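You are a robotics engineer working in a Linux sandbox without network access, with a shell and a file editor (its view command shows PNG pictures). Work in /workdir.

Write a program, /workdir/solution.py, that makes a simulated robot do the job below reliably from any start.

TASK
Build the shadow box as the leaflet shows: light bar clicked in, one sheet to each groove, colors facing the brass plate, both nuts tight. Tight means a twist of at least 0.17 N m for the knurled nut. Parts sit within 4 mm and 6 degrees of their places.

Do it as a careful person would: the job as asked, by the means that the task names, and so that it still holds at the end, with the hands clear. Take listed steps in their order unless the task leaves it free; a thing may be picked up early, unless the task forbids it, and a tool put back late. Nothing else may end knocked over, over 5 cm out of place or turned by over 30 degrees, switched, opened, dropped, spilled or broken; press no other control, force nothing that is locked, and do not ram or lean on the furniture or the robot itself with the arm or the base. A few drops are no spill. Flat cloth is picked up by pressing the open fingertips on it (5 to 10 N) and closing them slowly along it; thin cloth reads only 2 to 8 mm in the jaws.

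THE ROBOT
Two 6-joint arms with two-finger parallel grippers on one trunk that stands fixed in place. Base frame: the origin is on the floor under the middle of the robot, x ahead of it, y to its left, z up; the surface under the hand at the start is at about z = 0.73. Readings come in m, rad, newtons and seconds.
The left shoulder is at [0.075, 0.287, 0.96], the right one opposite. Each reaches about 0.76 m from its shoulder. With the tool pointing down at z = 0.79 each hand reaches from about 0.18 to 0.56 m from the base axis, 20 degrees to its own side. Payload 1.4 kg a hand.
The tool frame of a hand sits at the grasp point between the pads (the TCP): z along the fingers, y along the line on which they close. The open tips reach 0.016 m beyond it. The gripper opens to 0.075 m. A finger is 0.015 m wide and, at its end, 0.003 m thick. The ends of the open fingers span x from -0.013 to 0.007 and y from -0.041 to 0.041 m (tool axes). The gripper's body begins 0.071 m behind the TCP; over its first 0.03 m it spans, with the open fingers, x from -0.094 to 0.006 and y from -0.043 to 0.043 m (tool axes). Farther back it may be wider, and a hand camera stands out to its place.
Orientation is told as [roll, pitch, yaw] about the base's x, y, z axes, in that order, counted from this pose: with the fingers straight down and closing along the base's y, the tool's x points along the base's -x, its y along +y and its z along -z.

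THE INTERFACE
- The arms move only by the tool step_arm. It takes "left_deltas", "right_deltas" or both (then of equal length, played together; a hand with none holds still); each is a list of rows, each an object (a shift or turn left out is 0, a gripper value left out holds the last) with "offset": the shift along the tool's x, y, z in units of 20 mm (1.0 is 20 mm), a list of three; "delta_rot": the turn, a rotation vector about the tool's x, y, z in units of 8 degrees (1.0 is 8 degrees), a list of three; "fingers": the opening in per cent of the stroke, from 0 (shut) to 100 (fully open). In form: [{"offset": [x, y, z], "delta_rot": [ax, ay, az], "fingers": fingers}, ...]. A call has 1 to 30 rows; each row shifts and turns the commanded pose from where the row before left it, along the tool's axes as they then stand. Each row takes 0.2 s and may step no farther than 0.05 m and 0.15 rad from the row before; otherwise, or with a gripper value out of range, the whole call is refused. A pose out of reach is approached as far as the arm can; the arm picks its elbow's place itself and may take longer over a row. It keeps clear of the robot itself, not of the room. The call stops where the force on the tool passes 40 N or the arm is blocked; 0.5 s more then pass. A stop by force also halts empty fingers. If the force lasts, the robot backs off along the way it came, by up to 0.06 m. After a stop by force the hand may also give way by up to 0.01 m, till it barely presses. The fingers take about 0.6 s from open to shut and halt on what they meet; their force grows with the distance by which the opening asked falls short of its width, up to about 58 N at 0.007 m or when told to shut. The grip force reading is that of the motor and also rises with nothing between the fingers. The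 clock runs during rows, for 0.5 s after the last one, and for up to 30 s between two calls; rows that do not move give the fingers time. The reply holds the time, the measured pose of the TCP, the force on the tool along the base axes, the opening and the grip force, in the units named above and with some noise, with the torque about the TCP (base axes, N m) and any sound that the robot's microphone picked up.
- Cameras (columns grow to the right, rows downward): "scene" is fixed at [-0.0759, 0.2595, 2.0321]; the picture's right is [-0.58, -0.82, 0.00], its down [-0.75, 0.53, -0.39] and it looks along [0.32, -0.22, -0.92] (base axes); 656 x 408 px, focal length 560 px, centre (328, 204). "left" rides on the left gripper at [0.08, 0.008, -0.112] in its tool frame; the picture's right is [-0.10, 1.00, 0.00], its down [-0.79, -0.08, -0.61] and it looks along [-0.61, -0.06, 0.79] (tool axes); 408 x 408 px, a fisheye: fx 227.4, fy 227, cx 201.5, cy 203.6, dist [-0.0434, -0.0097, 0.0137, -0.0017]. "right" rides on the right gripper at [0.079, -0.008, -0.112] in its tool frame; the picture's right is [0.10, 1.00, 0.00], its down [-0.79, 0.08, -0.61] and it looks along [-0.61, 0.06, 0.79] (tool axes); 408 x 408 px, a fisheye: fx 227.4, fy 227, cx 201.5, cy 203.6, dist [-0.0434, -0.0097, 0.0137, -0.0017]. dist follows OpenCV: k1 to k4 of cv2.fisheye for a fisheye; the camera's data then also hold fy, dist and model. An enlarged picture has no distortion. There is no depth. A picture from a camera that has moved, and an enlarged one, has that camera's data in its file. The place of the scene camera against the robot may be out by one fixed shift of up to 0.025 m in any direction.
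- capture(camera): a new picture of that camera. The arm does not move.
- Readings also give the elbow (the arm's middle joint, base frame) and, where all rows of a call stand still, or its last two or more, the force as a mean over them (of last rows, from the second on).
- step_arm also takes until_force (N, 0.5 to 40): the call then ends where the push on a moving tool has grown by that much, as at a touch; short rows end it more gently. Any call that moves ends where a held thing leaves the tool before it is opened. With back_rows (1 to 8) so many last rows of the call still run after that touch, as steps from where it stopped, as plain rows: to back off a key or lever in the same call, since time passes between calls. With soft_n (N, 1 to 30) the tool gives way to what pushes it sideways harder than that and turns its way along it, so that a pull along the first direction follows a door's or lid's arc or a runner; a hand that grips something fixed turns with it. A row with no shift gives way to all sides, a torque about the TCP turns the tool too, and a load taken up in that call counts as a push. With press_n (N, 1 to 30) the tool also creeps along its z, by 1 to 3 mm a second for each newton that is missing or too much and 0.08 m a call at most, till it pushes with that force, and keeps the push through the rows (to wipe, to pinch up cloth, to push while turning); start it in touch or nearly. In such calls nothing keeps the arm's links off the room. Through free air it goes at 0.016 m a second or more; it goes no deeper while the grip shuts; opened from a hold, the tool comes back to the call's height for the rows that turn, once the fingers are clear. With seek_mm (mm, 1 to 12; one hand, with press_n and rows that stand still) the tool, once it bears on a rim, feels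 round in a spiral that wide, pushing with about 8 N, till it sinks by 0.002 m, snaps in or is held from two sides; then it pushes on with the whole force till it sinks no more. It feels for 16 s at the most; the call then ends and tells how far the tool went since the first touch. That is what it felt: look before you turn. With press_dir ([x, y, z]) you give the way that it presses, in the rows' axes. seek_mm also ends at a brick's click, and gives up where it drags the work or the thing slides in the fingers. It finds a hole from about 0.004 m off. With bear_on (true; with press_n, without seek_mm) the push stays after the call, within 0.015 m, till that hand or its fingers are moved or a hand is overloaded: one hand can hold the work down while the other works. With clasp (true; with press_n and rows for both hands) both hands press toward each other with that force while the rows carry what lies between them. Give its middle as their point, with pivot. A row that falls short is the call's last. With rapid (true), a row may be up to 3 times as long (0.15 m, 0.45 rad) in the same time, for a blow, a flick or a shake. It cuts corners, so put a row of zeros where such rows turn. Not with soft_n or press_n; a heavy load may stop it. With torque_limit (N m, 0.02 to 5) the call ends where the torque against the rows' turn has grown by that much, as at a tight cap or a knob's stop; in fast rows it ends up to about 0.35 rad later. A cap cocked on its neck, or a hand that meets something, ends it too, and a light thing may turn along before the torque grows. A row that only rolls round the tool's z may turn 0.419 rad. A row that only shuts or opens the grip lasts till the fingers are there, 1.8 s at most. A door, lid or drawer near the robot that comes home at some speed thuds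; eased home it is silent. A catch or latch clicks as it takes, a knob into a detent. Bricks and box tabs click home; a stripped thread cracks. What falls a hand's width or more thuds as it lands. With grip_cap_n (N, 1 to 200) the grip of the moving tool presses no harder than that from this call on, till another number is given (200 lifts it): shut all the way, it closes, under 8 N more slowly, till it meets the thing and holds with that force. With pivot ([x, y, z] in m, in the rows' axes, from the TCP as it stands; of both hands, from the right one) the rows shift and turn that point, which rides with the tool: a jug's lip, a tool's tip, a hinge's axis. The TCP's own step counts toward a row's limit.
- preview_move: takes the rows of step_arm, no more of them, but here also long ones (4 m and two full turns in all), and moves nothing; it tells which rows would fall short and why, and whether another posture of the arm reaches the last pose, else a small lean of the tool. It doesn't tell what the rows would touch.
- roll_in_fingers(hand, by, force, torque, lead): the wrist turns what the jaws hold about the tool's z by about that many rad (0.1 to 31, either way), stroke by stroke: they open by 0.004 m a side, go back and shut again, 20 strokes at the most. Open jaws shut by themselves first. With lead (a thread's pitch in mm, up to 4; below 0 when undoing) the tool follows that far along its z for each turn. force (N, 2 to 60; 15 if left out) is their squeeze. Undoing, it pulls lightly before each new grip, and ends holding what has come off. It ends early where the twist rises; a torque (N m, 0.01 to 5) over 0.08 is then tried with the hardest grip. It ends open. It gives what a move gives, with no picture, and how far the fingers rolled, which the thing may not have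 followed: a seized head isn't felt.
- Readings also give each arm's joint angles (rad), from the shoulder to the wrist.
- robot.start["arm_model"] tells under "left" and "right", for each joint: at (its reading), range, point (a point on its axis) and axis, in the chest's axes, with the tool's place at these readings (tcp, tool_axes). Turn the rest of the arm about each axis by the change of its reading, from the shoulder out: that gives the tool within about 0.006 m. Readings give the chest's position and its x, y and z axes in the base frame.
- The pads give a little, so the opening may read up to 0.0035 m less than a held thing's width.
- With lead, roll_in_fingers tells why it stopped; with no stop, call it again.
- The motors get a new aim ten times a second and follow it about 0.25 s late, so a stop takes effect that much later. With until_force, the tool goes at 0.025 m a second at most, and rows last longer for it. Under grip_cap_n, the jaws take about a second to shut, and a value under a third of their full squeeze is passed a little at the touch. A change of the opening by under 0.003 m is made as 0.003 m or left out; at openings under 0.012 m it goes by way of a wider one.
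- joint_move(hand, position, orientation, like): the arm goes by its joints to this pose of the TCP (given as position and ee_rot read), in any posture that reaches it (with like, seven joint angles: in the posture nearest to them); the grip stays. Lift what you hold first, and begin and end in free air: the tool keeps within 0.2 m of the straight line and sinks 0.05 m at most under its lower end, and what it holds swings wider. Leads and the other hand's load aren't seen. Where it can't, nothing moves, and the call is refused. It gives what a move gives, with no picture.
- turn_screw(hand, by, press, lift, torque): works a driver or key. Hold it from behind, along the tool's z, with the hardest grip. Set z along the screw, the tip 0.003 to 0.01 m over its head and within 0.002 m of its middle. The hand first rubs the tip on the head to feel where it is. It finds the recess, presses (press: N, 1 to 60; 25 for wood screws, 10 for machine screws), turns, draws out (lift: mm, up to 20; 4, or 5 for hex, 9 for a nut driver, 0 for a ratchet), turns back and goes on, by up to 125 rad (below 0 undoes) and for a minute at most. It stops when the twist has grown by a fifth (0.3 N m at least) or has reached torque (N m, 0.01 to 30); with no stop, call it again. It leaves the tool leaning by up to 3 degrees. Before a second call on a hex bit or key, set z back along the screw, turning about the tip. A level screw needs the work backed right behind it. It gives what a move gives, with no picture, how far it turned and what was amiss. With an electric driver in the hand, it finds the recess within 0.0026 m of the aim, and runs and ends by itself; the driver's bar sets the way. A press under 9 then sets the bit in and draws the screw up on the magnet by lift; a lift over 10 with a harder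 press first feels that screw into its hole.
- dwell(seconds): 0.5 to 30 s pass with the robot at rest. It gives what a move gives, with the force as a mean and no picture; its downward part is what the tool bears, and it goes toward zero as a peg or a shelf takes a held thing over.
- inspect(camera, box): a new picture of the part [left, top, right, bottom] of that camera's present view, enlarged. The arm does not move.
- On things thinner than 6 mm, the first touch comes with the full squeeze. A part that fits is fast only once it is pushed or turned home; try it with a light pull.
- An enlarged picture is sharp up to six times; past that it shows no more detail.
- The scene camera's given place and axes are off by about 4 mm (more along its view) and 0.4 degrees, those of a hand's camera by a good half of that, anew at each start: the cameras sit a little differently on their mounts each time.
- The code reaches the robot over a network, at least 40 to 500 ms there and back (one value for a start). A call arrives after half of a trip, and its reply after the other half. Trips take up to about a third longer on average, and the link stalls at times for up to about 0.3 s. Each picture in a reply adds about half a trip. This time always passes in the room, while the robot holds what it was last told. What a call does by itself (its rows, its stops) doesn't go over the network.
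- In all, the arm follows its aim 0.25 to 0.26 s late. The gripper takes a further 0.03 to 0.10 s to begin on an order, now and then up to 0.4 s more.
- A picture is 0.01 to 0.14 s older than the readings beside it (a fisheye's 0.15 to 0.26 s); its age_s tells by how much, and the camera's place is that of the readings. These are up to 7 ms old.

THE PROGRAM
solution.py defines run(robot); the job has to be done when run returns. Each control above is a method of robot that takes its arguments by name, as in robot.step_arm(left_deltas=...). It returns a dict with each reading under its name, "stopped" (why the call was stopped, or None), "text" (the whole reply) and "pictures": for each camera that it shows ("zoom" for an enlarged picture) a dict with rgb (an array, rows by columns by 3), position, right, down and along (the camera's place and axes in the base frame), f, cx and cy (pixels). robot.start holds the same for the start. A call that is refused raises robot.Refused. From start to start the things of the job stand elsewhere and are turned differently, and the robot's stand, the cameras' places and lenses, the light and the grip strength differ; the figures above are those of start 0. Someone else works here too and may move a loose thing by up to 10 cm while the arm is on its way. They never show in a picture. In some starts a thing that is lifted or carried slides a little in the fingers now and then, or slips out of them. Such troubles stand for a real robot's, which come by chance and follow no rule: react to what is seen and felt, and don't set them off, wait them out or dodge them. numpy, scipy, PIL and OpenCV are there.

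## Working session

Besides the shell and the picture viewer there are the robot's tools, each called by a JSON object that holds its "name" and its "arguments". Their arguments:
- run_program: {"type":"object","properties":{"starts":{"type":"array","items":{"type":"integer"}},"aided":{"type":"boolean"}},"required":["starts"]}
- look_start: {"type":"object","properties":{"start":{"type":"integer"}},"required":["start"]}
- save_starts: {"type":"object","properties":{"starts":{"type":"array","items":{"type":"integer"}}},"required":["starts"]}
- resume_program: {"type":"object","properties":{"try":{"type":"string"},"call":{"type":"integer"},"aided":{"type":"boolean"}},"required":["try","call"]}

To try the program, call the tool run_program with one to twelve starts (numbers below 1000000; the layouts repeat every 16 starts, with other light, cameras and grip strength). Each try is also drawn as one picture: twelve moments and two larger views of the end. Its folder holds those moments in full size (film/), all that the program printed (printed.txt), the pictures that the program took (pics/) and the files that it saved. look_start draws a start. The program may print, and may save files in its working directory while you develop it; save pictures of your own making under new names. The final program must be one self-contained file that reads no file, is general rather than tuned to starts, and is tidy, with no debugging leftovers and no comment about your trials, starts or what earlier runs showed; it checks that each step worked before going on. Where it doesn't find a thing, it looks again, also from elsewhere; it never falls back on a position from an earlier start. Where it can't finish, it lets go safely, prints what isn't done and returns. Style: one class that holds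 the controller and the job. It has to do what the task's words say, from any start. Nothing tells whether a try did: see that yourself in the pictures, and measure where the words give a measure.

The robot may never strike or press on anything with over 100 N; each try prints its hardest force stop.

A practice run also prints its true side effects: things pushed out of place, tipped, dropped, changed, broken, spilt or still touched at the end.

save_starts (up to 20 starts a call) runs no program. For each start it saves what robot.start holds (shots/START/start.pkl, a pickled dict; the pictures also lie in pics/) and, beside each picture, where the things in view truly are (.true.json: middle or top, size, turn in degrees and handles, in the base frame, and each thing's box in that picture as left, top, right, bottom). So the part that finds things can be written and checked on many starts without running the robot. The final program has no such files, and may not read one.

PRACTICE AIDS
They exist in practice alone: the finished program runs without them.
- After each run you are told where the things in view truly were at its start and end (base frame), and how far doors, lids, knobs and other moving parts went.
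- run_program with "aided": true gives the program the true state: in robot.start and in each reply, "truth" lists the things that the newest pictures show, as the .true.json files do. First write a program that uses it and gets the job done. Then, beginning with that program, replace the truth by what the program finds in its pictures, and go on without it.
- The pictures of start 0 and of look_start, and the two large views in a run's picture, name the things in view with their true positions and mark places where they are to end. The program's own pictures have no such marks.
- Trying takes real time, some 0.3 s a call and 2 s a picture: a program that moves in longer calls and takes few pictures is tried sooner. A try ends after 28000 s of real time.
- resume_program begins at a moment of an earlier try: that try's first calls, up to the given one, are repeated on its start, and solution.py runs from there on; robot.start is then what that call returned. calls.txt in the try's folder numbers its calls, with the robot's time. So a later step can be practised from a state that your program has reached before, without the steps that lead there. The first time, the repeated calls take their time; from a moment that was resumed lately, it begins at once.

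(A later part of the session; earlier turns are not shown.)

View /workdir/tmp/scenes0.png

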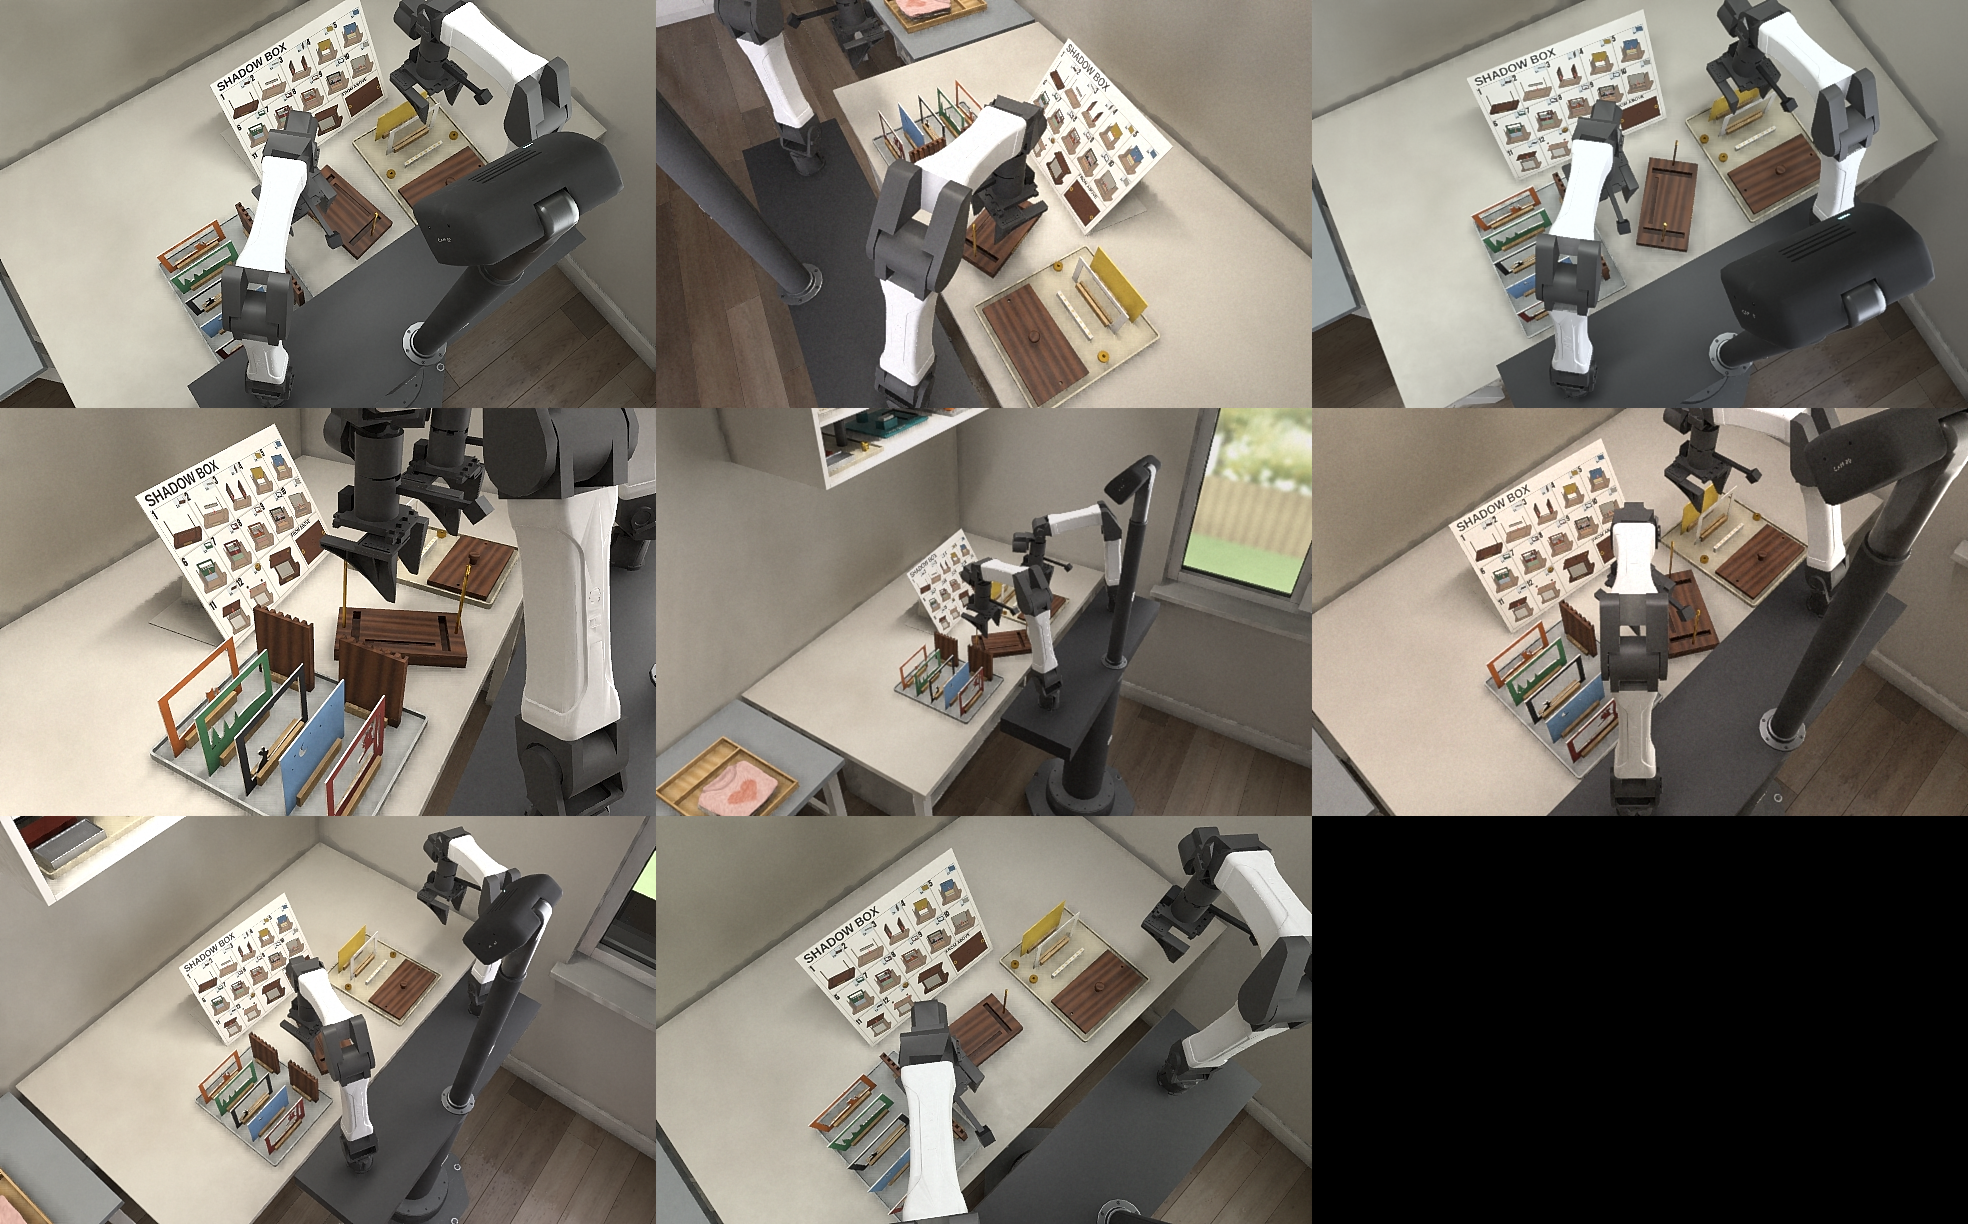

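View /workdir/tmp/scenes1.png

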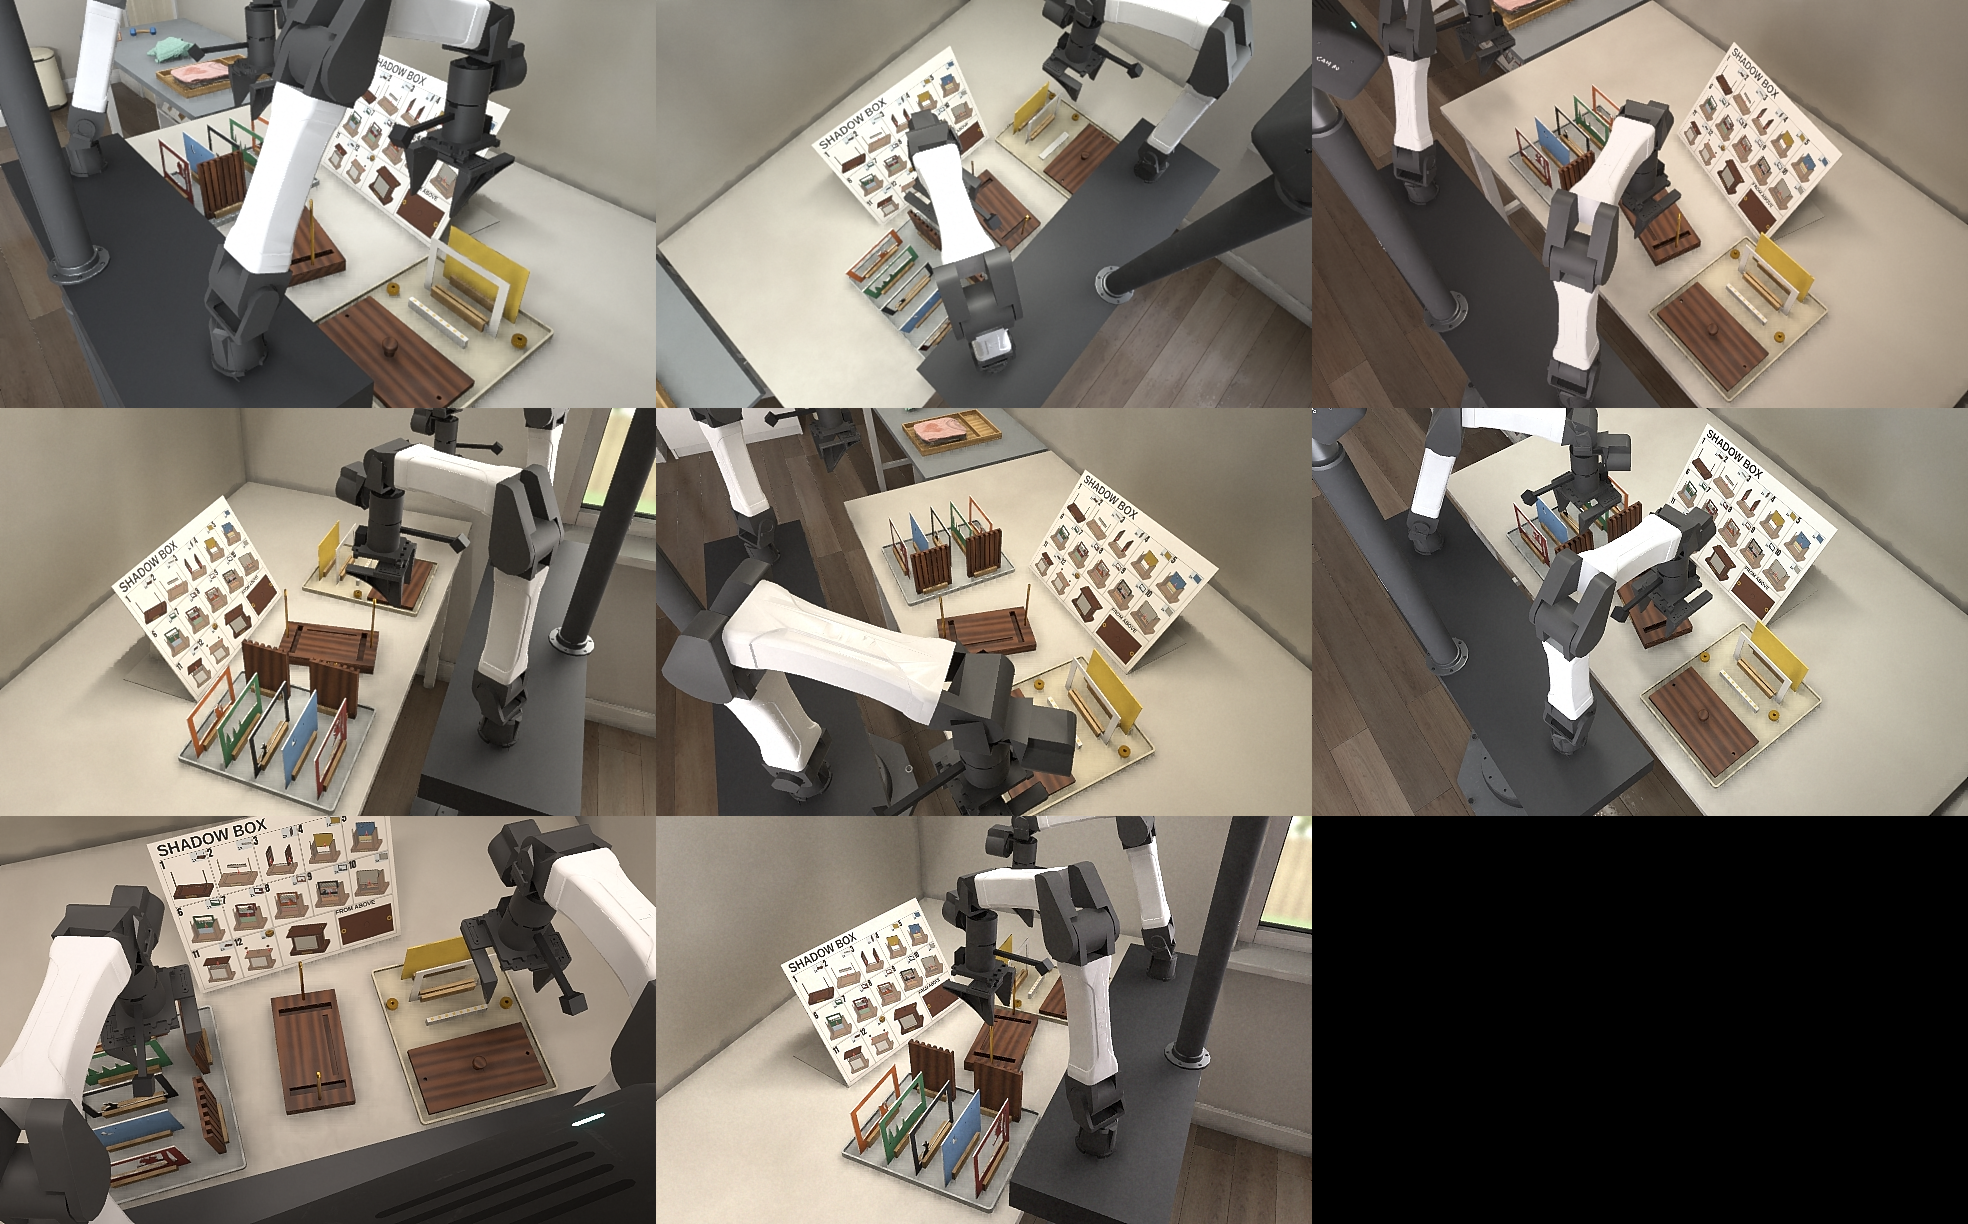

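```bash
cd /workdir; cat > tmp/tab.py <<'E'
import json,pickle,numpy as np
for i in range(16):
    th={}
    for c in ['scene','left','right']:
        for t in json.load(open(f'/workdir/shots/{i}/pics/000_{c}.true.json'))['things']:
            th[(t['name'],tuple(t['centre']))]=t
    g=lambda n:[t for k,t in th.items() if k[0]==n]
    s=pickle.load(open(f'shots/{i}/start.pkl','rb'))
    f=lambda t:f"({t['centre'][0]:.3f},{t['centre'][1]:.3f},{t['yaw']:.0f})"
    def loc(t,tr):
        a=np.radians(tr['yaw']+90);d=np.array(t['centre'][:2])-tr['centre'][:2]
        return '(%.0f,%.0f,%.0f)'%(1e3*(np.cos(a)*d[0]+np.sin(a)*d[1]),1e3*(-np.sin(a)*d[0]+np.cos(a)*d[1]),t['yaw']-tr['yaw'])
    P=g('paper-cut tray')[0];W=g('woodwork tray')[0]
    print(i,'plinth',f(g('shadow box plinth')[0]),'P',f(P),'W',f(W),'z',P['foot_top_z'][0],'L',s['left_position'],'R',s['right_position'],s['chest position'])
    print('    ',' '.join(t['name'].split()[0]+loc(t,P) for k,t in sorted(th.items()) if 'paper-cut' in k[0] and 'tray' not in k[0] or 'side' in k[0]))
    print('    ',' '.join(t['name'].split()[-1]+loc(t,W) for k,t in sorted(th.items()) if k[0] in('back board','front pane','light bar','knurled nut','shadow box lid')))
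E
python3 tmp/tab.py
```

```text
0 plinth (0.324,-0.066,-170) P (0.310,0.240,-90) W (0.305,-0.327,-92) z 0.73 L [0.261, 0.0784, 1.0109] R [0.308, -0.3003, 1.0104] [0.0, 0.0001, 0.96]
     cat(126,38,0) fir(64,38,0) grooved(-75,-95,0) grooved(75,-95,0) moon(-61,38,0) rabbit(2,38,0) squirrel(-122,38,0)
     board(128,-1,0) pane(80,-0,0) nut(25,-101,180) nut(24,101,180) bar(24,-0,0) lid(-83,0,0)
1 plinth (0.403,-0.030,25) P (0.402,0.308,-87) W (0.410,-0.300,-90) z 0.73 L [0.2547, 0.4792, 0.9861] R [0.3164, -0.1096, 0.9563] [-0.0, -0.0001, 0.96]
     cat(126,38,0) fir(64,38,0) grooved(-75,-95,0) grooved(75,-95,0) moon(-61,38,0) rabbit(2,38,0) squirrel(-122,37,0)
     board(127,0,0) pane(77,0,0) nut(24,-101,180) nut(63,114,-51) bar(24,0,0) lid(-83,0,0)
2 plinth (0.332,-0.071,-37) P (0.360,0.240,-90) W (0.355,-0.355,-89) z 0.73 L [0.3258, 0.0788, 0.9567] R [0.3963, -0.2998, 0.9555] [0.0001, -0.0001, 0.96]
     cat(126,38,0) fir(64,38,0) grooved(-75,-95,0) grooved(75,-95,0) moon(-61,38,0) rabbit(2,38,0) squirrel(-122,38,0)
     board(126,-0,0) pane(76,-0,0) nut(20,99,49) nut(87,114,195) bar(24,-0,0) lid(-83,0,0)
3 plinth (0.367,-0.042,25) P (0.410,0.240,-90) W (0.410,-0.350,-90) z 0.73 L [0.3222, 0.0887, 0.9569] R [0.3079, -0.1264, 0.9565] [-0.0001, 0.0001, 0.9599]
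     cat(126,38,0) fir(64,38,0) grooved(-75,-95,0) grooved(75,-95,0) moon(-61,38,0) rabbit(2,38,0) squirrel(-122,38,0)
     board(129,0,0) pane(79,0,0) nut(24,-101,180) nut(93,114,-7) bar(24,0,0) lid(-83,0,0)
4 plinth (0.405,0.001,42) P (0.460,0.290,-90) W (0.460,-0.300,-90) z 0.73 L [0.3519, 0.1712, 0.9563] R [0.3025, -0.1323, 0.9804] [-0.0001, 0.0, 0.96]
     cat(126,38,0) fir(64,38,0) grooved(-75,-95,0) grooved(75,-95,0) moon(-61,38,0) rabbit(2,38,0) squirrel(-122,38,0)
     board(126,0,0) pane(76,0,0) nut(24,-101,180) nut(39,114,-15) bar(24,0,0) lid(-83,0,0)
5 plinth (0.320,-0.131,-32) P (0.360,0.190,-90) W (0.360,-0.400,-90) z 0.73 L [0.2716, 0.0369, 0.957] R [0.3962, -0.301, 0.9555] [0.0, -0.0, 0.9601]
     cat(126,38,0) fir(64,38,0) grooved(-75,-95,0) grooved(75,-95,0) moon(-61,38,0) rabbit(2,38,0) squirrel(-122,38,0)
     board(126,0,0) pane(76,0,0) nut(15,-114,104) nut(24,101,180) bar(24,0,0) lid(-83,0,0)
6 plinth (0.401,0.011,-28) P (0.410,0.290,-90) W (0.407,-0.302,-89) z 0.73 L [0.3057, 0.1341, 0.9789] R [0.2744, -0.4489, 1.0143] [0.0002, 0.0001, 0.9602]
     cat(126,38,0) fir(64,38,0) grooved(-75,-95,0) grooved(75,-95,0) moon(-61,38,0) rabbit(2,38,0) squirrel(-122,38,0)
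     board(130,1,0) pane(80,1,0) nut(24,-101,180) nut(64,108,-52) bar(24,-0,0) lid(-83,-1,0)
7 plinth (0.451,-0.071,87) P (0.399,0.213,-86) W (0.410,-0.400,-90) z 0.73 L [0.3257, 0.0793, 0.9567] R [0.2431, -0.4848, 0.9781] [-0.0001, 0.0001, 0.96]
     cat(127,37,0) fir(65,38,0) grooved(-75,-95,0) grooved(76,-96,0) moon(-61,37,0) rabbit(3,38,0) squirrel(-122,38,0)
     board(129,0,0) pane(79,0,0) nut(54,101,94) nut(119,107,114) bar(24,0,0) lid(-83,0,0)
8 plinth (0.328,-0.025,76) P (0.353,0.258,-89) W (0.360,-0.350,-90) z 0.73 L [0.3559, 0.1704, 0.9564] R [0.3981, -0.2995, 0.955] [-0.0001, -0.0001, 0.9601]
     cat(127,38,0) fir(65,38,0) grooved(-75,-95,0) grooved(75,-95,0) moon(-60,38,0) rabbit(3,38,0) squirrel(-121,38,0)
     board(129,0,0) pane(79,0,0) nut(24,101,180) nut(95,-106,145) bar(24,0,0) lid(-83,0,0)
9 plinth (0.303,0.010,-6) P (0.310,0.290,-90) W (0.305,-0.288,-90) z 0.73 L [0.3015, 0.1412, 0.9879] R [0.3051, -0.3005, 0.9856] [-0.0, 0.0, 0.9601]
     cat(126,38,0) fir(64,38,0) grooved(-75,-95,0) grooved(75,-95,0) moon(-61,38,0) rabbit(2,38,0) squirrel(-122,38,0)
     board(130,-1,0) pane(80,0,0) nut(23,-101,180) nut(126,-114,73) bar(10,23,177) lid(-83,1,0)
10 plinth (0.480,-0.045,77) P (0.460,0.240,-90) W (0.460,-0.350,-90) z 0.73 L [0.3365, 0.5131, 0.9575] R [0.3075, -0.1286, 1.0039] [-0.0, 0.0, 0.9601]
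     cat(126,38,0) fir(64,38,0) grooved(-75,-95,0) grooved(75,-95,0) moon(-61,38,0) rabbit(2,38,0) squirrel(-122,38,0)
     board(129,0,0) pane(79,0,0) nut(24,-101,180) nut(99,108,60) bar(24,0,0) lid(-83,0,0)
11 plinth (0.460,0.080,-168) P (0.455,0.352,-90) W (0.460,-0.250,-90) z 0.73 L [0.2807, 0.1784, 1.0228] R [0.2859, -0.4214, 0.9531] [-0.0001, -0.0001, 0.9602]
     cat(126,39,0) fir(64,39,0) grooved(-74,-95,0) grooved(76,-94,0) moon(-60,38,0) rabbit(2,38,0) squirrel(-122,38,0)
     board(129,0,0) pane(79,0,0) nut(7,105,247) nut(53,-105,180) bar(24,0,0) lid(-83,0,0)
12 plinth (0.488,-0.068,166) P (0.510,0.240,-90) W (0.510,-0.350,-90) z 0.73 L [0.2724, 0.4513, 0.9987] R [0.2547, -0.4749, 0.9748] [-0.0001, 0.0001, 0.9601]
     cat(126,38,0) fir(64,38,0) grooved(-75,-95,0) grooved(75,-95,0) moon(-61,38,0) rabbit(2,38,0) squirrel(-122,38,0)
     board(129,0,0) pane(79,0,0) nut(24,101,180) nut(98,-105,216) bar(24,0,0) lid(-83,0,0)
13 plinth (0.424,-0.090,-104) P (0.410,0.190,-90) W (0.410,-0.400,-90) z 0.73 L [0.3276, 0.078, 0.956] R [0.3166, -0.2351, 0.9557] [0.0001, 0.0001, 0.96]
     cat(126,38,0) fir(64,38,0) grooved(-75,-95,0) grooved(75,-95,0) moon(-61,38,0) rabbit(2,38,0) squirrel(-122,38,0)
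     board(129,0,0) pane(79,0,0) nut(20,111,170) nut(46,-89,207) bar(24,0,0) lid(-83,0,0)
14 plinth (0.379,-0.006,175) P (0.357,0.285,-89) W (0.354,-0.289,-90) z 0.73 L [0.3349, 0.2085, 0.9765] R [0.306, -0.3005, 0.9764] [0.0001, 0.0001, 0.9599]
     cat(127,39,0) fir(65,38,0) grooved(-75,-95,0) grooved(75,-94,0) moon(-60,38,0) rabbit(3,38,0) squirrel(-121,37,0)
     board(129,0,0) pane(79,0,0) nut(24,-101,180) nut(76,111,235) bar(24,0,0) lid(-83,0,0)
15 plinth (0.366,-0.026,-83) P (0.360,0.290,-90) W (0.354,-0.297,-89) z 0.73 L [0.3095, 0.1302, 0.956] R [0.3923, -0.2977, 0.9551] [-0.0, 0.0001, 0.9599]
     cat(126,38,0) fir(64,38,0) grooved(-75,-95,0) grooved(75,-95,0) moon(-61,38,0) rabbit(2,38,0) squirrel(-122,38,0)
     board(130,-0,0) pane(80,-0,0) nut(24,-101,180) nut(43,102,94) bar(24,-0,0) lid(-83,0,0)
```

{"name": "look_start", "arguments": {"start": 14}}

```text
t: 0.0
left_position: [0.3349, 0.2085, 0.9765]
left_ee_rot: [-0.009, -0.002, -0.002]
left_force: [1.2, 0.2, -0.3]
left_torque: [0.03, 0.01, -0.03]
left_finger_gap: 0.0749
left_grip_force: 0.1
left_joint angles: [0.276, 0.222, 0.0, 1.592, 1.323, 1.564, 0.274]
left_elbow: [0.1349, 0.2791, 1.2171]
right_position: [0.306, -0.3005, 0.9764]
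right_ee_rot: [-0.002, -0.005, 0.005]
right_force: [-0.3, 0.7, 0.0]
right_torque: [0.0, -0.02, -0.02]
right_finger_gap: 0.0749
right_grip_force: 0.1
right_joint angles: [0.0, 0.065, 0.0, 1.773, 1.3, 1.573, -0.005]
right_elbow: [0.097, -0.2999, 1.2231]
chest position: [0.0001, 0.0001, 0.9599]
chest axes: [[1.0, 0.0, 0.0], [0.0, 1.0, 0.0], [0.0, 0.0, 1.0]]
pictures: runs/002_start14/pics/000_scene.png, runs/002_start14/pics/000_right.png, runs/002_start14/pics/000_left.png
```

```bash
cd /workdir; cat > solution.py <<'E'
import numpy as np
from PIL import Image
def run(robot):
    boxes={'a':[140,0,280,105],'b':[265,0,405,105],'c':[170,80,310,185],'d':[280,65,420,170],'e':[230,140,400,300],'f':[370,115,570,310],'g':[60,200,260,408]}
    for k,b in boxes.items():
        r=robot.inspect(camera='scene',box=b)
        p=r['pictures']['zoom']
        print(k,r['text'],{a:(b.shape if a=='rgb' else b) for a,b in p.items()})
        Image.fromarray(p['rgb']).save(f'z_{k}.png')
    r=robot.inspect(camera='left',box=[100,100,300,300])
    p=r['pictures']['zoom']
    print(k,r['text'],{a:(b.shape if a=='rgb' else b) for a,b in p.items()})
    print([m for m in dir(robot) if not m.startswith('_')])
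E
```

```text
(no output)
```

{"name": "run_program", "arguments": {"starts": [14], "aided": true}}

```text
start 14: the program ran to its end; ended at 3 s after 8 calls; force stops 0; side effects: none; picture: runs/003_start14/film.png
truly, at the start (base frame, m): shadow box plinth middle [0.379, -0.006, 0.813], turned 175.0 degrees; grooved side middle [0.284, 0.189, 0.801], turned -89.0 degrees; grooved side middle [0.434, 0.192, 0.801], turned -89.0 degrees; rabbit paper-cut middle [0.359, 0.323, 0.791], turned -89.0 degrees; cat paper-cut middle [0.483, 0.326, 0.791], turned -89.0 degrees; squirrel paper-cut middle [0.235, 0.32, 0.791], turned -89.0 degrees; fir paper-cut middle [0.421, 0.324, 0.791], turned -89.0 degrees; moon paper-cut middle [0.296, 0.322, 0.791], turned -89.0 degrees; front pane middle [0.433, -0.289, 0.791], turned -90.0 degrees; back board middle [0.483, -0.289, 0.791], turned -90.0 degrees; shadow box lid middle [0.271, -0.289, 0.753], turned -90.0 degrees; light bar middle [0.378, -0.289, 0.744], turned -90.0 degrees; knurled nut middle [0.43, -0.178, 0.742], turned 145.0 degrees; knurled nut middle [0.378, -0.39, 0.742], turned 90.0 degrees; woodwork tray middle [0.354, -0.289, 0.742], turned -90.0 degrees; paper-cut tray middle [0.357, 0.285, 0.742], turned -89.0 degrees
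truly, at the end (base frame, m): shadow box plinth middle [0.379, -0.006, 0.813], turned 175.0 degrees; grooved side middle [0.284, 0.189, 0.801], turned -89.0 degrees; grooved side middle [0.434, 0.192, 0.801], turned -89.0 degrees; rabbit paper-cut middle [0.359, 0.323, 0.791], turned -89.0 degrees; cat paper-cut middle [0.483, 0.326, 0.791], turned -89.0 degrees; squirrel paper-cut middle [0.235, 0.32, 0.791], turned -89.0 degrees; fir paper-cut middle [0.421, 0.324, 0.791], turned -89.0 degrees; moon paper-cut middle [0.296, 0.322, 0.791], turned -89.0 degrees; front pane middle [0.433, -0.289, 0.791], turned -90.0 degrees; back board middle [0.483, -0.289, 0.791], turned -90.0 degrees; shadow box lid middle [0.271, -0.289, 0.753], turned -90.0 degrees; light bar middle [0.378, -0.289, 0.744], turned -90.0 degrees; knurled nut middle [0.43, -0.178, 0.742], turned 145.0 degrees; knurled nut middle [0.378, -0.39, 0.742], turned 90.0 degrees; woodwork tray middle [0.354, -0.289, 0.742], turned -90.0 degrees; paper-cut tray middle [0.357, 0.285, 0.742], turned -89.0 degrees
a 3.89 times; it has an f, cx and cy of its own {'position': array([0.0067, 0.0541, 1.7137]), 'right': array([-0.2503, -0.9682,  0.    ]), 'down': array([-0.8815,  0.2279, -0.4136]), 'along': array([ 0.4005, -0.1035, -0.9104]), 'f': 2177.9, 'cx': 786.5, 'cy': 792.7, 'age_s': 0.113, 'rgb': (408, 656, 3)}
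b 3.89 times; it has an f, cx and cy of its own {'position': array([0.0067, 0.0541, 1.7137]), 'right': array([-0.2503, -0.9682,  0.    ]), 'down': array([-0.8815,  0.2279, -0.4136]), 'along': array([ 0.4005, -0.1035, -0.9104]), 'f': 2177.9, 'cx': 300.8, 'cy': 792.7, 'age_s': 0.089, 'rgb': (408, 656, 3)}
c 3.89 times; it has an f, cx and cy of its own {'position': array([0.0067, 0.0541, 1.7137]), 'right': array([-0.2503, -0.9682,  0.    ]), 'down': array([-0.8815,  0.2279, -0.4136]), 'along': array([ 0.4005, -0.1035, -0.9104]), 'f': 2177.9, 'cx': 669.9, 'cy': 481.8, 'age_s': 0.111, 'rgb': (408, 656, 3)}
d 3.89 times; it has an f, cx and cy of its own {'position': array([0.0067, 0.0541, 1.7137]), 'right': array([-0.2503, -0.9682,  0.    ]), 'down': array([-0.8815,  0.2279, -0.4136]), 'along': array([ 0.4005, -0.1035, -0.9104]), 'f': 2177.9, 'cx': 242.5, 'cy': 540.1, 'age_s': 0.096, 'rgb': (408, 656, 3)}
e 2.55 times; it has an f, cx and cy of its own {'position': array([0.0067, 0.0541, 1.7137]), 'right': array([-0.2503, -0.9682,  0.    ]), 'down': array([-0.8815,  0.2279, -0.4136]), 'along': array([ 0.4005, -0.1035, -0.9104]), 'f': 1429.2, 'cx': 361.1, 'cy': 163.2, 'age_s': 0.118, 'rgb': (408, 656, 3)}
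f 2.09 times; it has an f, cx and cy of its own {'position': array([0.0067, 0.0541, 1.7137]), 'right': array([-0.2503, -0.9682,  0.    ]), 'down': array([-0.8815,  0.2279, -0.4136]), 'along': array([ 0.4005, -0.1035, -0.9104]), 'f': 1172.7, 'cx': 30.9, 'cy': 186.2, 'age_s': 0.083, 'rgb': (408, 656, 3)}
g 1.96 times; it has an f, cx and cy of its own {'position': array([0.0067, 0.0541, 1.7137]), 'right': array([-0.2503, -0.9682,  0.    ]), 'down': array([-0.8815,  0.2279, -0.4136]), 'along': array([ 0.4005, -0.1035, -0.9104]), 'f': 1099.4, 'cx': 643.4, 'cy': 7.8, 'age_s': 0.125, 'rgb': (408, 656, 3)}
g 1.71 times; it has an f, cx and cy of its own {'position': array([0.2553, 0.2182, 1.0884]), 'right': array([ 0.0975,  0.9952, -0.0073]), 'down': array([ 0.7846, -0.0724,  0.6158]), 'along': array([ 0.6123, -0.0657, -0.7879]), 'f': 389.8, 'cx': 207.4, 'cy': 212.5, 'age_s': 0.239, 'rgb': (408, 408, 3)}
['Refused', 'start']
```

```bash
cd /workdir; ls runs/003_start14 runs/003_start14/*/; cat > tmp/mont.py <<'E'
import sys
from PIL import Image
out=sys.argv[1];n=int(sys.argv[2]);sc=float(sys.argv[3]);fs=sys.argv[4:]
ims=[Image.open(f).convert('RGB') for f in fs]
ims=[i.resize((int(i.width*sc),int(i.height*sc)),Image.LANCZOS) for i in ims]
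w=max(i.width for i in ims);h=max(i.height for i in ims)
W=Image.new('RGB',(w*n,h*((len(ims)+n-1)//n)))
for j,im in enumerate(ims): W.paste(im,((j%n)*w,(j//n)*h))
W.save(out)
E
python3 tmp/mont.py tmp/m.png 2 1.4 runs/003_start14/z_[a-f].png
```

```text
runs/003_start14:
calls.txt
film
film.png
pics
printed.txt
solution.py
z_a.png
z_b.png
z_c.png
z_d.png
z_e.png
z_f.png
z_g.png

runs/003_start14/film/:
00_0s.png
01_0s.png
02_0s.png
03_0s.png
04_0s.png
05_0s.png
06_3s.png
07_3s.png
08_3s.png
09_3s.png
10_3s.png
11_3s.png

runs/003_start14/pics/:
000_left.json
000_left.png
000_right.json
000_right.png
000_scene.json
000_scene.png
001_zoom.json
001_zoom.png
002_zoom.json
002_zoom.png
003_zoom.json
003_zoom.png
004_zoom.json
004_zoom.png
005_zoom.json
005_zoom.png
006_zoom.json
006_zoom.png
007_zoom.json
007_zoom.png
008_zoom.json
008_zoom.png
```

View /workdir/tmp/m.png

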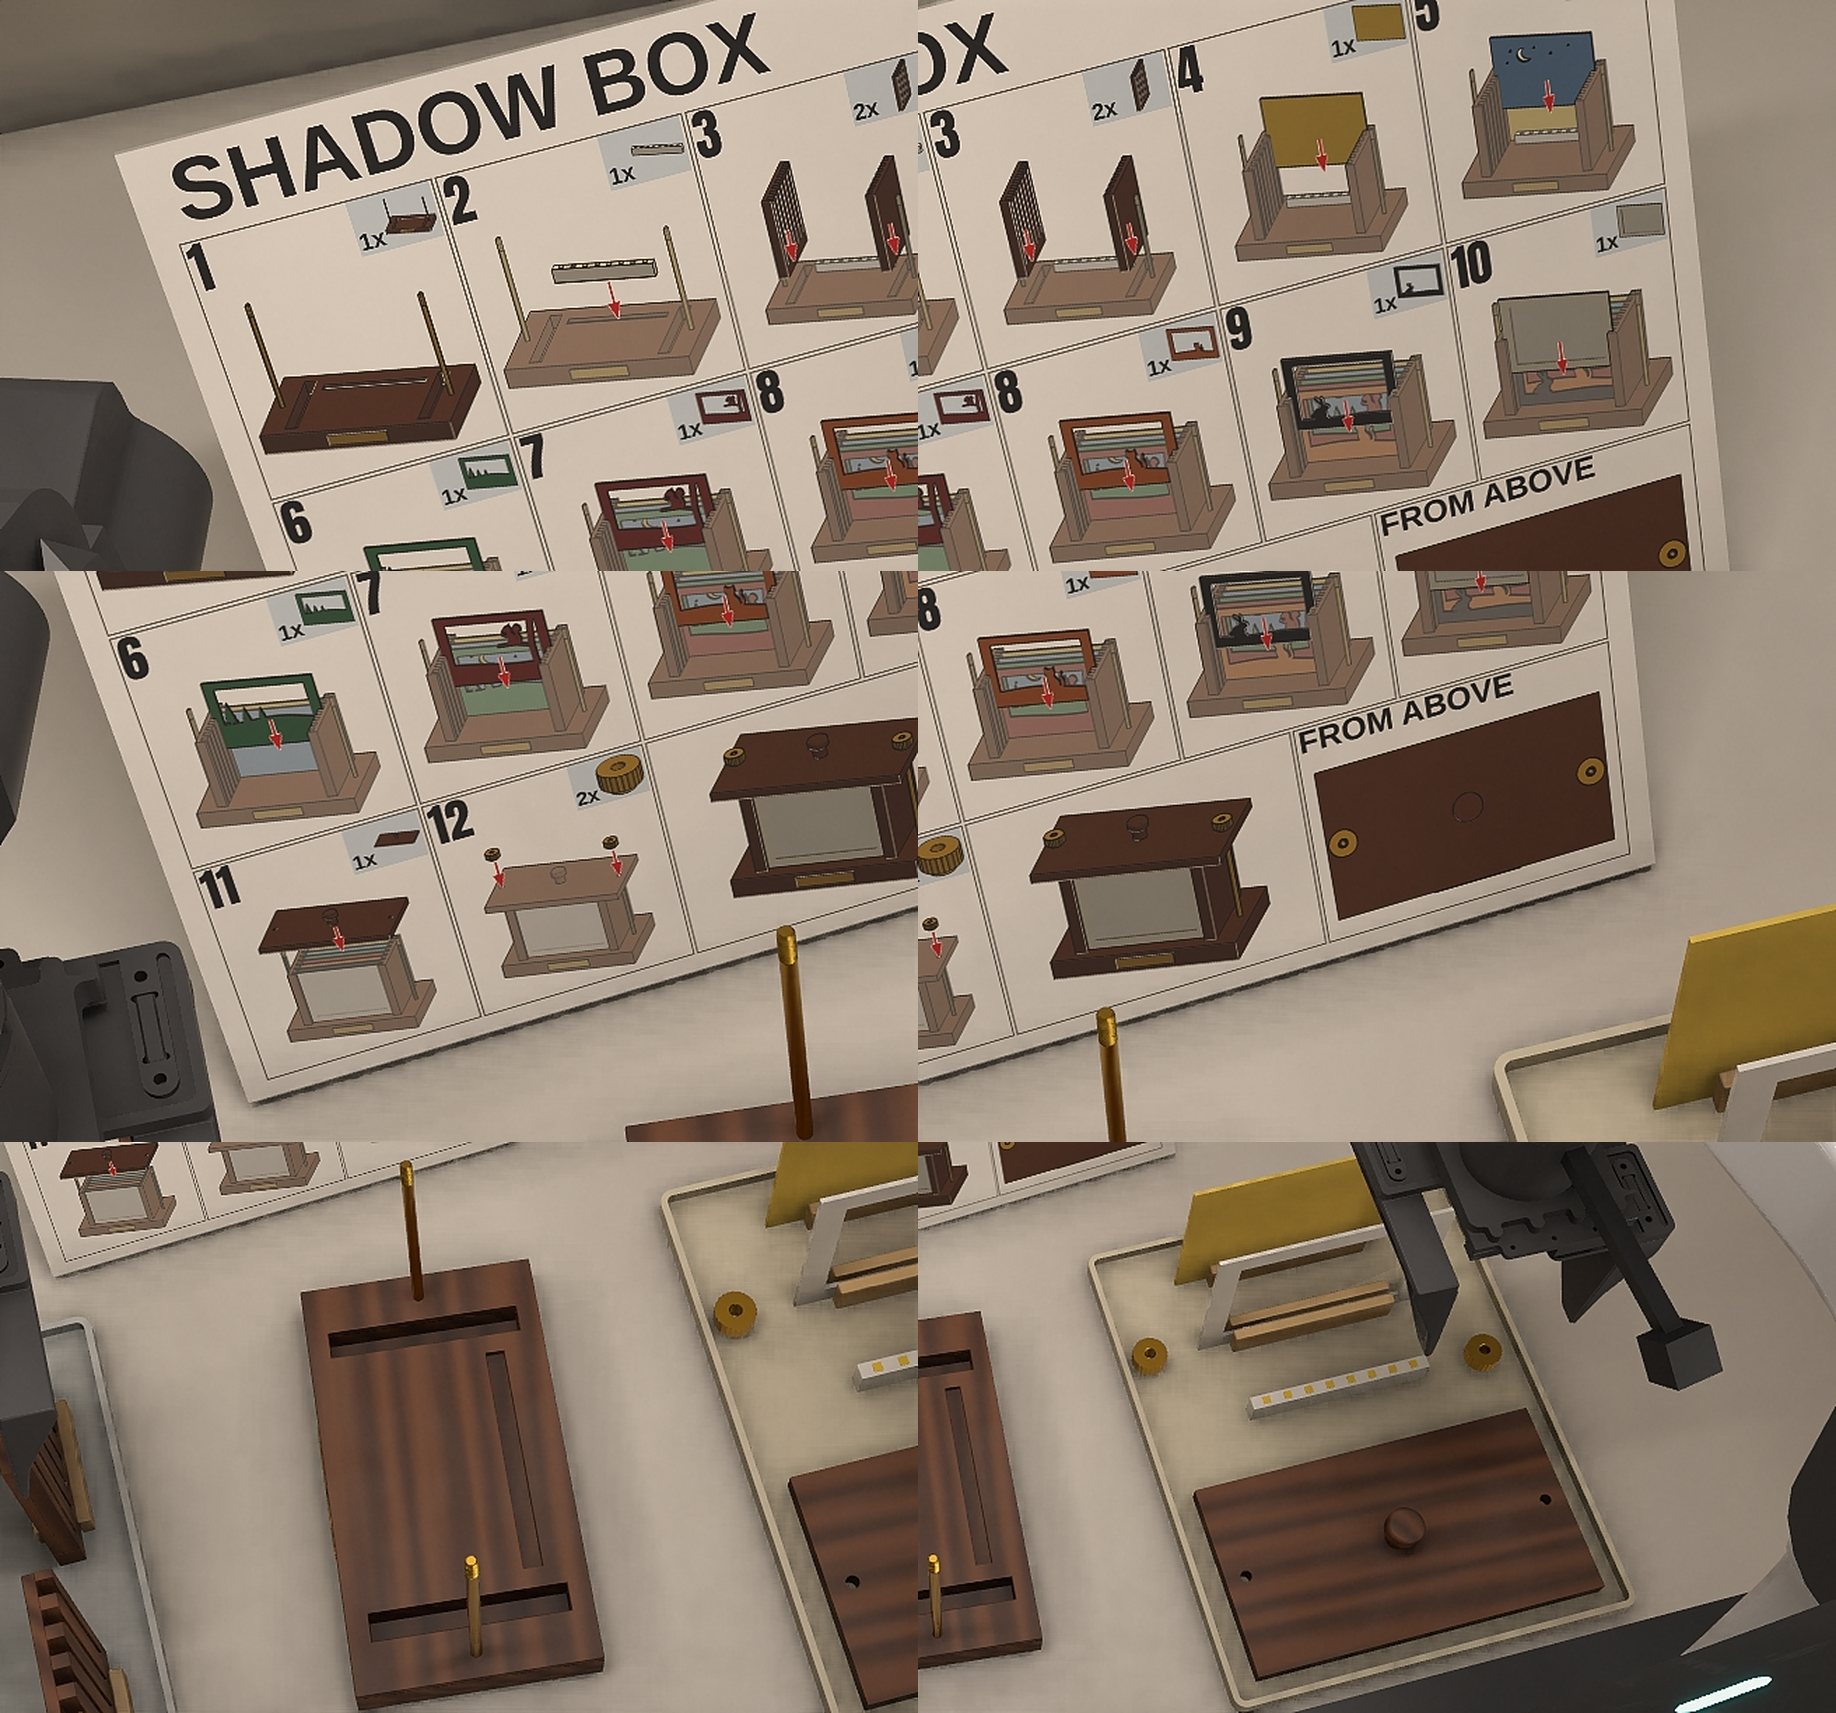

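```bash
cd /workdir; mkdir -p dev; cat > dev/lib0.py <<'E'
import numpy as np, time, pickle
from scipy.spatial.transform import Rotation as Rot
R0=np.diag([-1.,1,-1])
def ori(yaw=0,pitch=0,roll=0): return Rot.from_euler('xyz',[roll,pitch,yaw],degrees=True).as_matrix()@R0
class B:
    def __init__(s,robot):
        s.robot=robot; s.r=robot.start; s.cmd={h:s.pose(h) for h in('left','right')}; s.log=[]
    def pose(s,h): return np.array(s.r[h+'_position']),Rot.from_euler('xyz',s.r[h+'_ee_rot']).as_matrix()@R0
    def rows(s,h,p,R,step=0.03,rs=0.12):
        p0,Ra=s.cmd[h]; p=np.array(p,float)
        rv=Rot.from_matrix(Ra.T@R).as_rotvec()
        n=int(max(1,np.ceil(np.linalg.norm(p-p0)/step),np.ceil(np.linalg.norm(rv)/rs)))
        out=[];Rc=Ra
        for i in range(n):
            out.append({'offset':list(Rc.T@(p-p0)/n/0.02),'delta_rot':list(rv/n/np.radians(8))})
            Rc=Rc@Rot.from_rotvec(rv/n).as_matrix()
        s.cmd[h]=(p,R)
        return out
    def go(s,h,p,R,step=0.03,rs=0.12,**k):
        rows=s.rows(h,p,R,step,rs)
        for i in range(0,len(rows),30):
            t=time.time()
            s.r=s.robot.step_arm(**{h+'_deltas':rows[i:i+30]},**k)
        s.rep(h,time.time()-t)
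    def rep(s,h,dt=0):
        p,R=s.pose(h);c=s.cmd[h]
        print(h,'t',s.r['t'],'p',p,'err mm',np.round((p-c[0])*1e3,1),'deg',np.round(np.degrees(Rot.from_matrix(R@c[1].T).as_rotvec()),2),'F',s.r[h+'_force'],'T',s.r[h+'_torque'],'q',s.r[h+'_joint angles'],s.r['stopped'],list(s.r.get('pictures',{})),'%.1fs'%dt)
    def shot(s,cam,box=None):
        r=s.robot.capture(camera=cam) if box is None else s.robot.inspect(camera=cam,box=box)
        p=r['pictures'][cam if box is None else 'zoom']
        s.log.append(dict(cam=cam,box=box,pic=p,r={k:v for k,v in s.r.items() if k not in('pictures',)}))
        return p
    def save(s): pickle.dump(s.log,open('log.pkl','wb'))
E
cat > dev/e1.py <<'E'
def run(robot):
    b=B(robot)
    print(robot.start['truth'] if 'truth' in robot.start else None)
    b.rep('right')
    for i in range(3):
        b.go('right',*b.cmd['right'])
    print(b.r['text'])
    b.go('left',[0.33,0.33,1.0],ori(0))
    b.shot('left')
    b.go('right',[0.36,-0.29,1.0],ori(0))
    t=time.time();b.shot('right');print('cap',time.time()-t)
    for i in range(2):
        b.go('right',*b.cmd['right'])
    b.go('right',[0.38,-0.01,0.98],ori(0))
    b.shot('right')
    t=time.time();b.shot('right',[130,20,270,160]);print('zoom',time.time()-t)
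    b.go('right',[0.38,-0.01,0.98],ori(0,30))
    b.shot('right')
    b.go('right',[0.38,-0.01,0.98],ori(90))
    b.shot('right')
    b.go('right',[0.38,-0.01,0.98],ori(150))
    b.shot('right')
    for d in [0.001,0.001,0.001,0.002,0.002,-0.001,-0.001,-0.001,-0.002,-0.002]:
        b.go('right',b.cmd['right'][0]+[d,0,0],ori(150))
    b.go('left',[0.36,0.32,0.95],ori(90))
    b.shot('left')
    b.go('left',[0.36,0.32,0.95],ori(-90))
    b.shot('left')
    b.save()
E
cat dev/lib0.py dev/e1.py > solution.py
```

```text
(no output)
```

{"name": "run_program", "arguments": {"starts": [14]}}

```text
start 14: the program ran to its end; ended at 39 s after 32 calls; force stops 0; side effects: none; picture: runs/004_start14/film.png
truly, at the start (base frame, m): shadow box plinth middle [0.379, -0.006, 0.813], turned 175.0 degrees; grooved side middle [0.284, 0.189, 0.801], turned -89.0 degrees; grooved side middle [0.434, 0.192, 0.801], turned -89.0 degrees; rabbit paper-cut middle [0.359, 0.323, 0.791], turned -89.0 degrees; cat paper-cut middle [0.483, 0.326, 0.791], turned -89.0 degrees; squirrel paper-cut middle [0.235, 0.32, 0.791], turned -89.0 degrees; fir paper-cut middle [0.421, 0.324, 0.791], turned -89.0 degrees; moon paper-cut middle [0.296, 0.322, 0.791], turned -89.0 degrees; front pane middle [0.433, -0.289, 0.791], turned -90.0 degrees; back board middle [0.483, -0.289, 0.791], turned -90.0 degrees; shadow box lid middle [0.271, -0.289, 0.753], turned -90.0 degrees; light bar middle [0.378, -0.289, 0.744], turned -90.0 degrees; knurled nut middle [0.43, -0.178, 0.742], turned 145.0 degrees; knurled nut middle [0.378, -0.39, 0.742], turned 90.0 degrees; woodwork tray middle [0.354, -0.289, 0.742], turned -90.0 degrees; paper-cut tray middle [0.357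, 0.285, 0.742], turned -89.0 degrees
truly, at the end (base frame, m): shadow box plinth middle [0.379, -0.006, 0.813], turned 175.0 degrees; grooved side middle [0.284, 0.189, 0.801], turned -89.0 degrees; grooved side middle [0.434, 0.192, 0.801], turned -89.0 degrees; rabbit paper-cut middle [0.359, 0.323, 0.791], turned -89.0 degrees; cat paper-cut middle [0.483, 0.326, 0.791], turned -89.0 degrees; squirrel paper-cut middle [0.235, 0.32, 0.791], turned -89.0 degrees; fir paper-cut middle [0.421, 0.324, 0.791], turned -89.0 degrees; moon paper-cut middle [0.296, 0.322, 0.791], turned -89.0 degrees; front pane middle [0.433, -0.289, 0.791], turned -90.0 degrees; back board middle [0.483, -0.289, 0.791], turned -90.0 degrees; shadow box lid middle [0.271, -0.289, 0.753], turned -90.0 degrees; light bar middle [0.378, -0.289, 0.744], turned -90.0 degrees; knurled nut middle [0.43, -0.178, 0.742], turned 145.0 degrees; knurled nut middle [0.378, -0.39, 0.742], turned 90.0 degrees; paper-cut tray middle [0.357, 0.285, 0.742], turned -89.0 degrees; woodwork tray middle [0.354, -0.289, 0.742], turned -90.0 degrees
, 0.1, -0.9] T [-0.01, -0.04, -0.03] q [0.892, 0.098, 0.0, 1.895, 0.81, 1.965, -1.789] None [] 1.6s
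right t 20.1 p [ 0.3749 -0.0744  0.9813] err mm [ -6.1 -64.4   1.3] deg [ -0.11 -29.52   0.05] F [0.1, -0.5, -0.2] T [0.03, -0.01, -0.01] q [0.892, 0.098, 0.0, 1.895, 0.81, 1.965, -1.794] None [] 0.6s
right t 21.0 p [ 0.3754 -0.075   0.9814] err mm [ -6.6 -65.    1.4] deg [ -0.21 -29.46   0.03] F [-1.0, 1.9, 0.7] T [0.01, 0.01, -0.03] q [0.89, 0.098, 0.0, 1.895, 0.808, 1.965, -1.796] None [] 0.5s
right t 22.0 p [ 0.3762 -0.0755  0.9814] err mm [ -6.8 -65.5   1.4] deg [ -0.21 -29.46   0.03] F [0.4, 0.7, 0.7] T [0.01, 0.02, 0.0] q [0.888, 0.098, 0.0, 1.895, 0.808, 1.965, -1.799] None [] 0.5s
right t 22.9 p [ 0.3767 -0.0764  0.9811] err mm [ -8.3 -66.4   1.1] deg [-3.300e-01 -2.945e+01  1.000e-02] F [-0.6, -0.5, -1.3] T [0.0, -0.01, -0.04] q [0.885, 0.098, 0.0, 1.895, 0.808, 1.965, -1.801] None [] 0.6s
right t 23.9 p [ 0.3785 -0.0761  0.9842] err mm [ -8.5 -66.1   4.2] deg [-1.400e-01 -2.972e+01 -1.000e-02] F [0.0, -0.3, -1.5] T [0.02, -0.03, -0.01] q [0.881, 0.098, 0.0, 1.887, 0.81, 1.965, -1.806] None [] 0.5s
right t 24.8 p [ 0.3785 -0.0761  0.9843] err mm [ -7.5 -66.1   4.3] deg [ -0.15 -29.72  -0.07] F [-1.2, -1.0, -0.8] T [0.01, -0.02, -0.05] q [0.881, 0.098, 0.0, 1.887, 0.81, 1.965, -1.806] None [] 0.5s
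right t 25.7 p [ 0.3783 -0.0753  0.9843] err mm [ -6.7 -65.3   4.3] deg [ -0.09 -29.75   0.  ] F [0.9, 0.5, 0.2] T [-0.01, 0.0, 0.01] q [0.883, 0.098, 0.0, 1.887, 0.81, 1.965, -1.805] None [] 0.5s
right t 26.6 p [ 0.378  -0.0749  0.9841] err mm [ -6.  -64.9   4.1] deg [ -0.06 -29.75   0.12] F [0.0, 0.8, -0.6] T [0.02, -0.02, -0.03] q [0.885, 0.098, 0.0, 1.887, 0.812, 1.965, -1.805] None [] 0.5s
right t 27.6 p [ 0.3774 -0.0746  0.984 ] err mm [ -4.6 -64.6   4. ] deg [ -0.03 -29.75   0.23] F [0.3, 1.8, -0.2] T [-0.01, -0.01, 0.05] q [0.887, 0.098, 0.0, 1.887, 0.81, 1.965, -1.805] None [] 0.5s
right t 28.5 p [ 0.3764 -0.0742  0.9832] err mm [ -3.6 -64.2   3.2] deg [ -0.09 -29.64   0.19] F [0.2, 0.9, -0.1] T [-0.02, -0.01, 0.0] q [0.89, 0.098, 0.0, 1.89, 0.812, 1.965, -1.801] None [] 0.6s
left t 32.0 p [0.3597 0.3182 0.9481] err mm [-0.3 -1.8 -1.9] deg [-0.11  0.4  -0.62] F [2.3, 0.6, 1.8] T [-0.03, 0.02, -0.03] q [-0.204, 0.145, 0.0, 1.798, 1.206, 1.571, 1.356] None [] 2.0s
left t 38.5 p [0.3598 0.3221 0.9485] err mm [-0.2  2.1 -1.5] deg [-0.    0.52  0.91] F [3.2, 0.6, 1.5] T [0.02, 0.03, 0.01] q [0.073, 0.127, 0.0, 1.815, 1.208, 1.571, -1.484] None [] 3.7s
```

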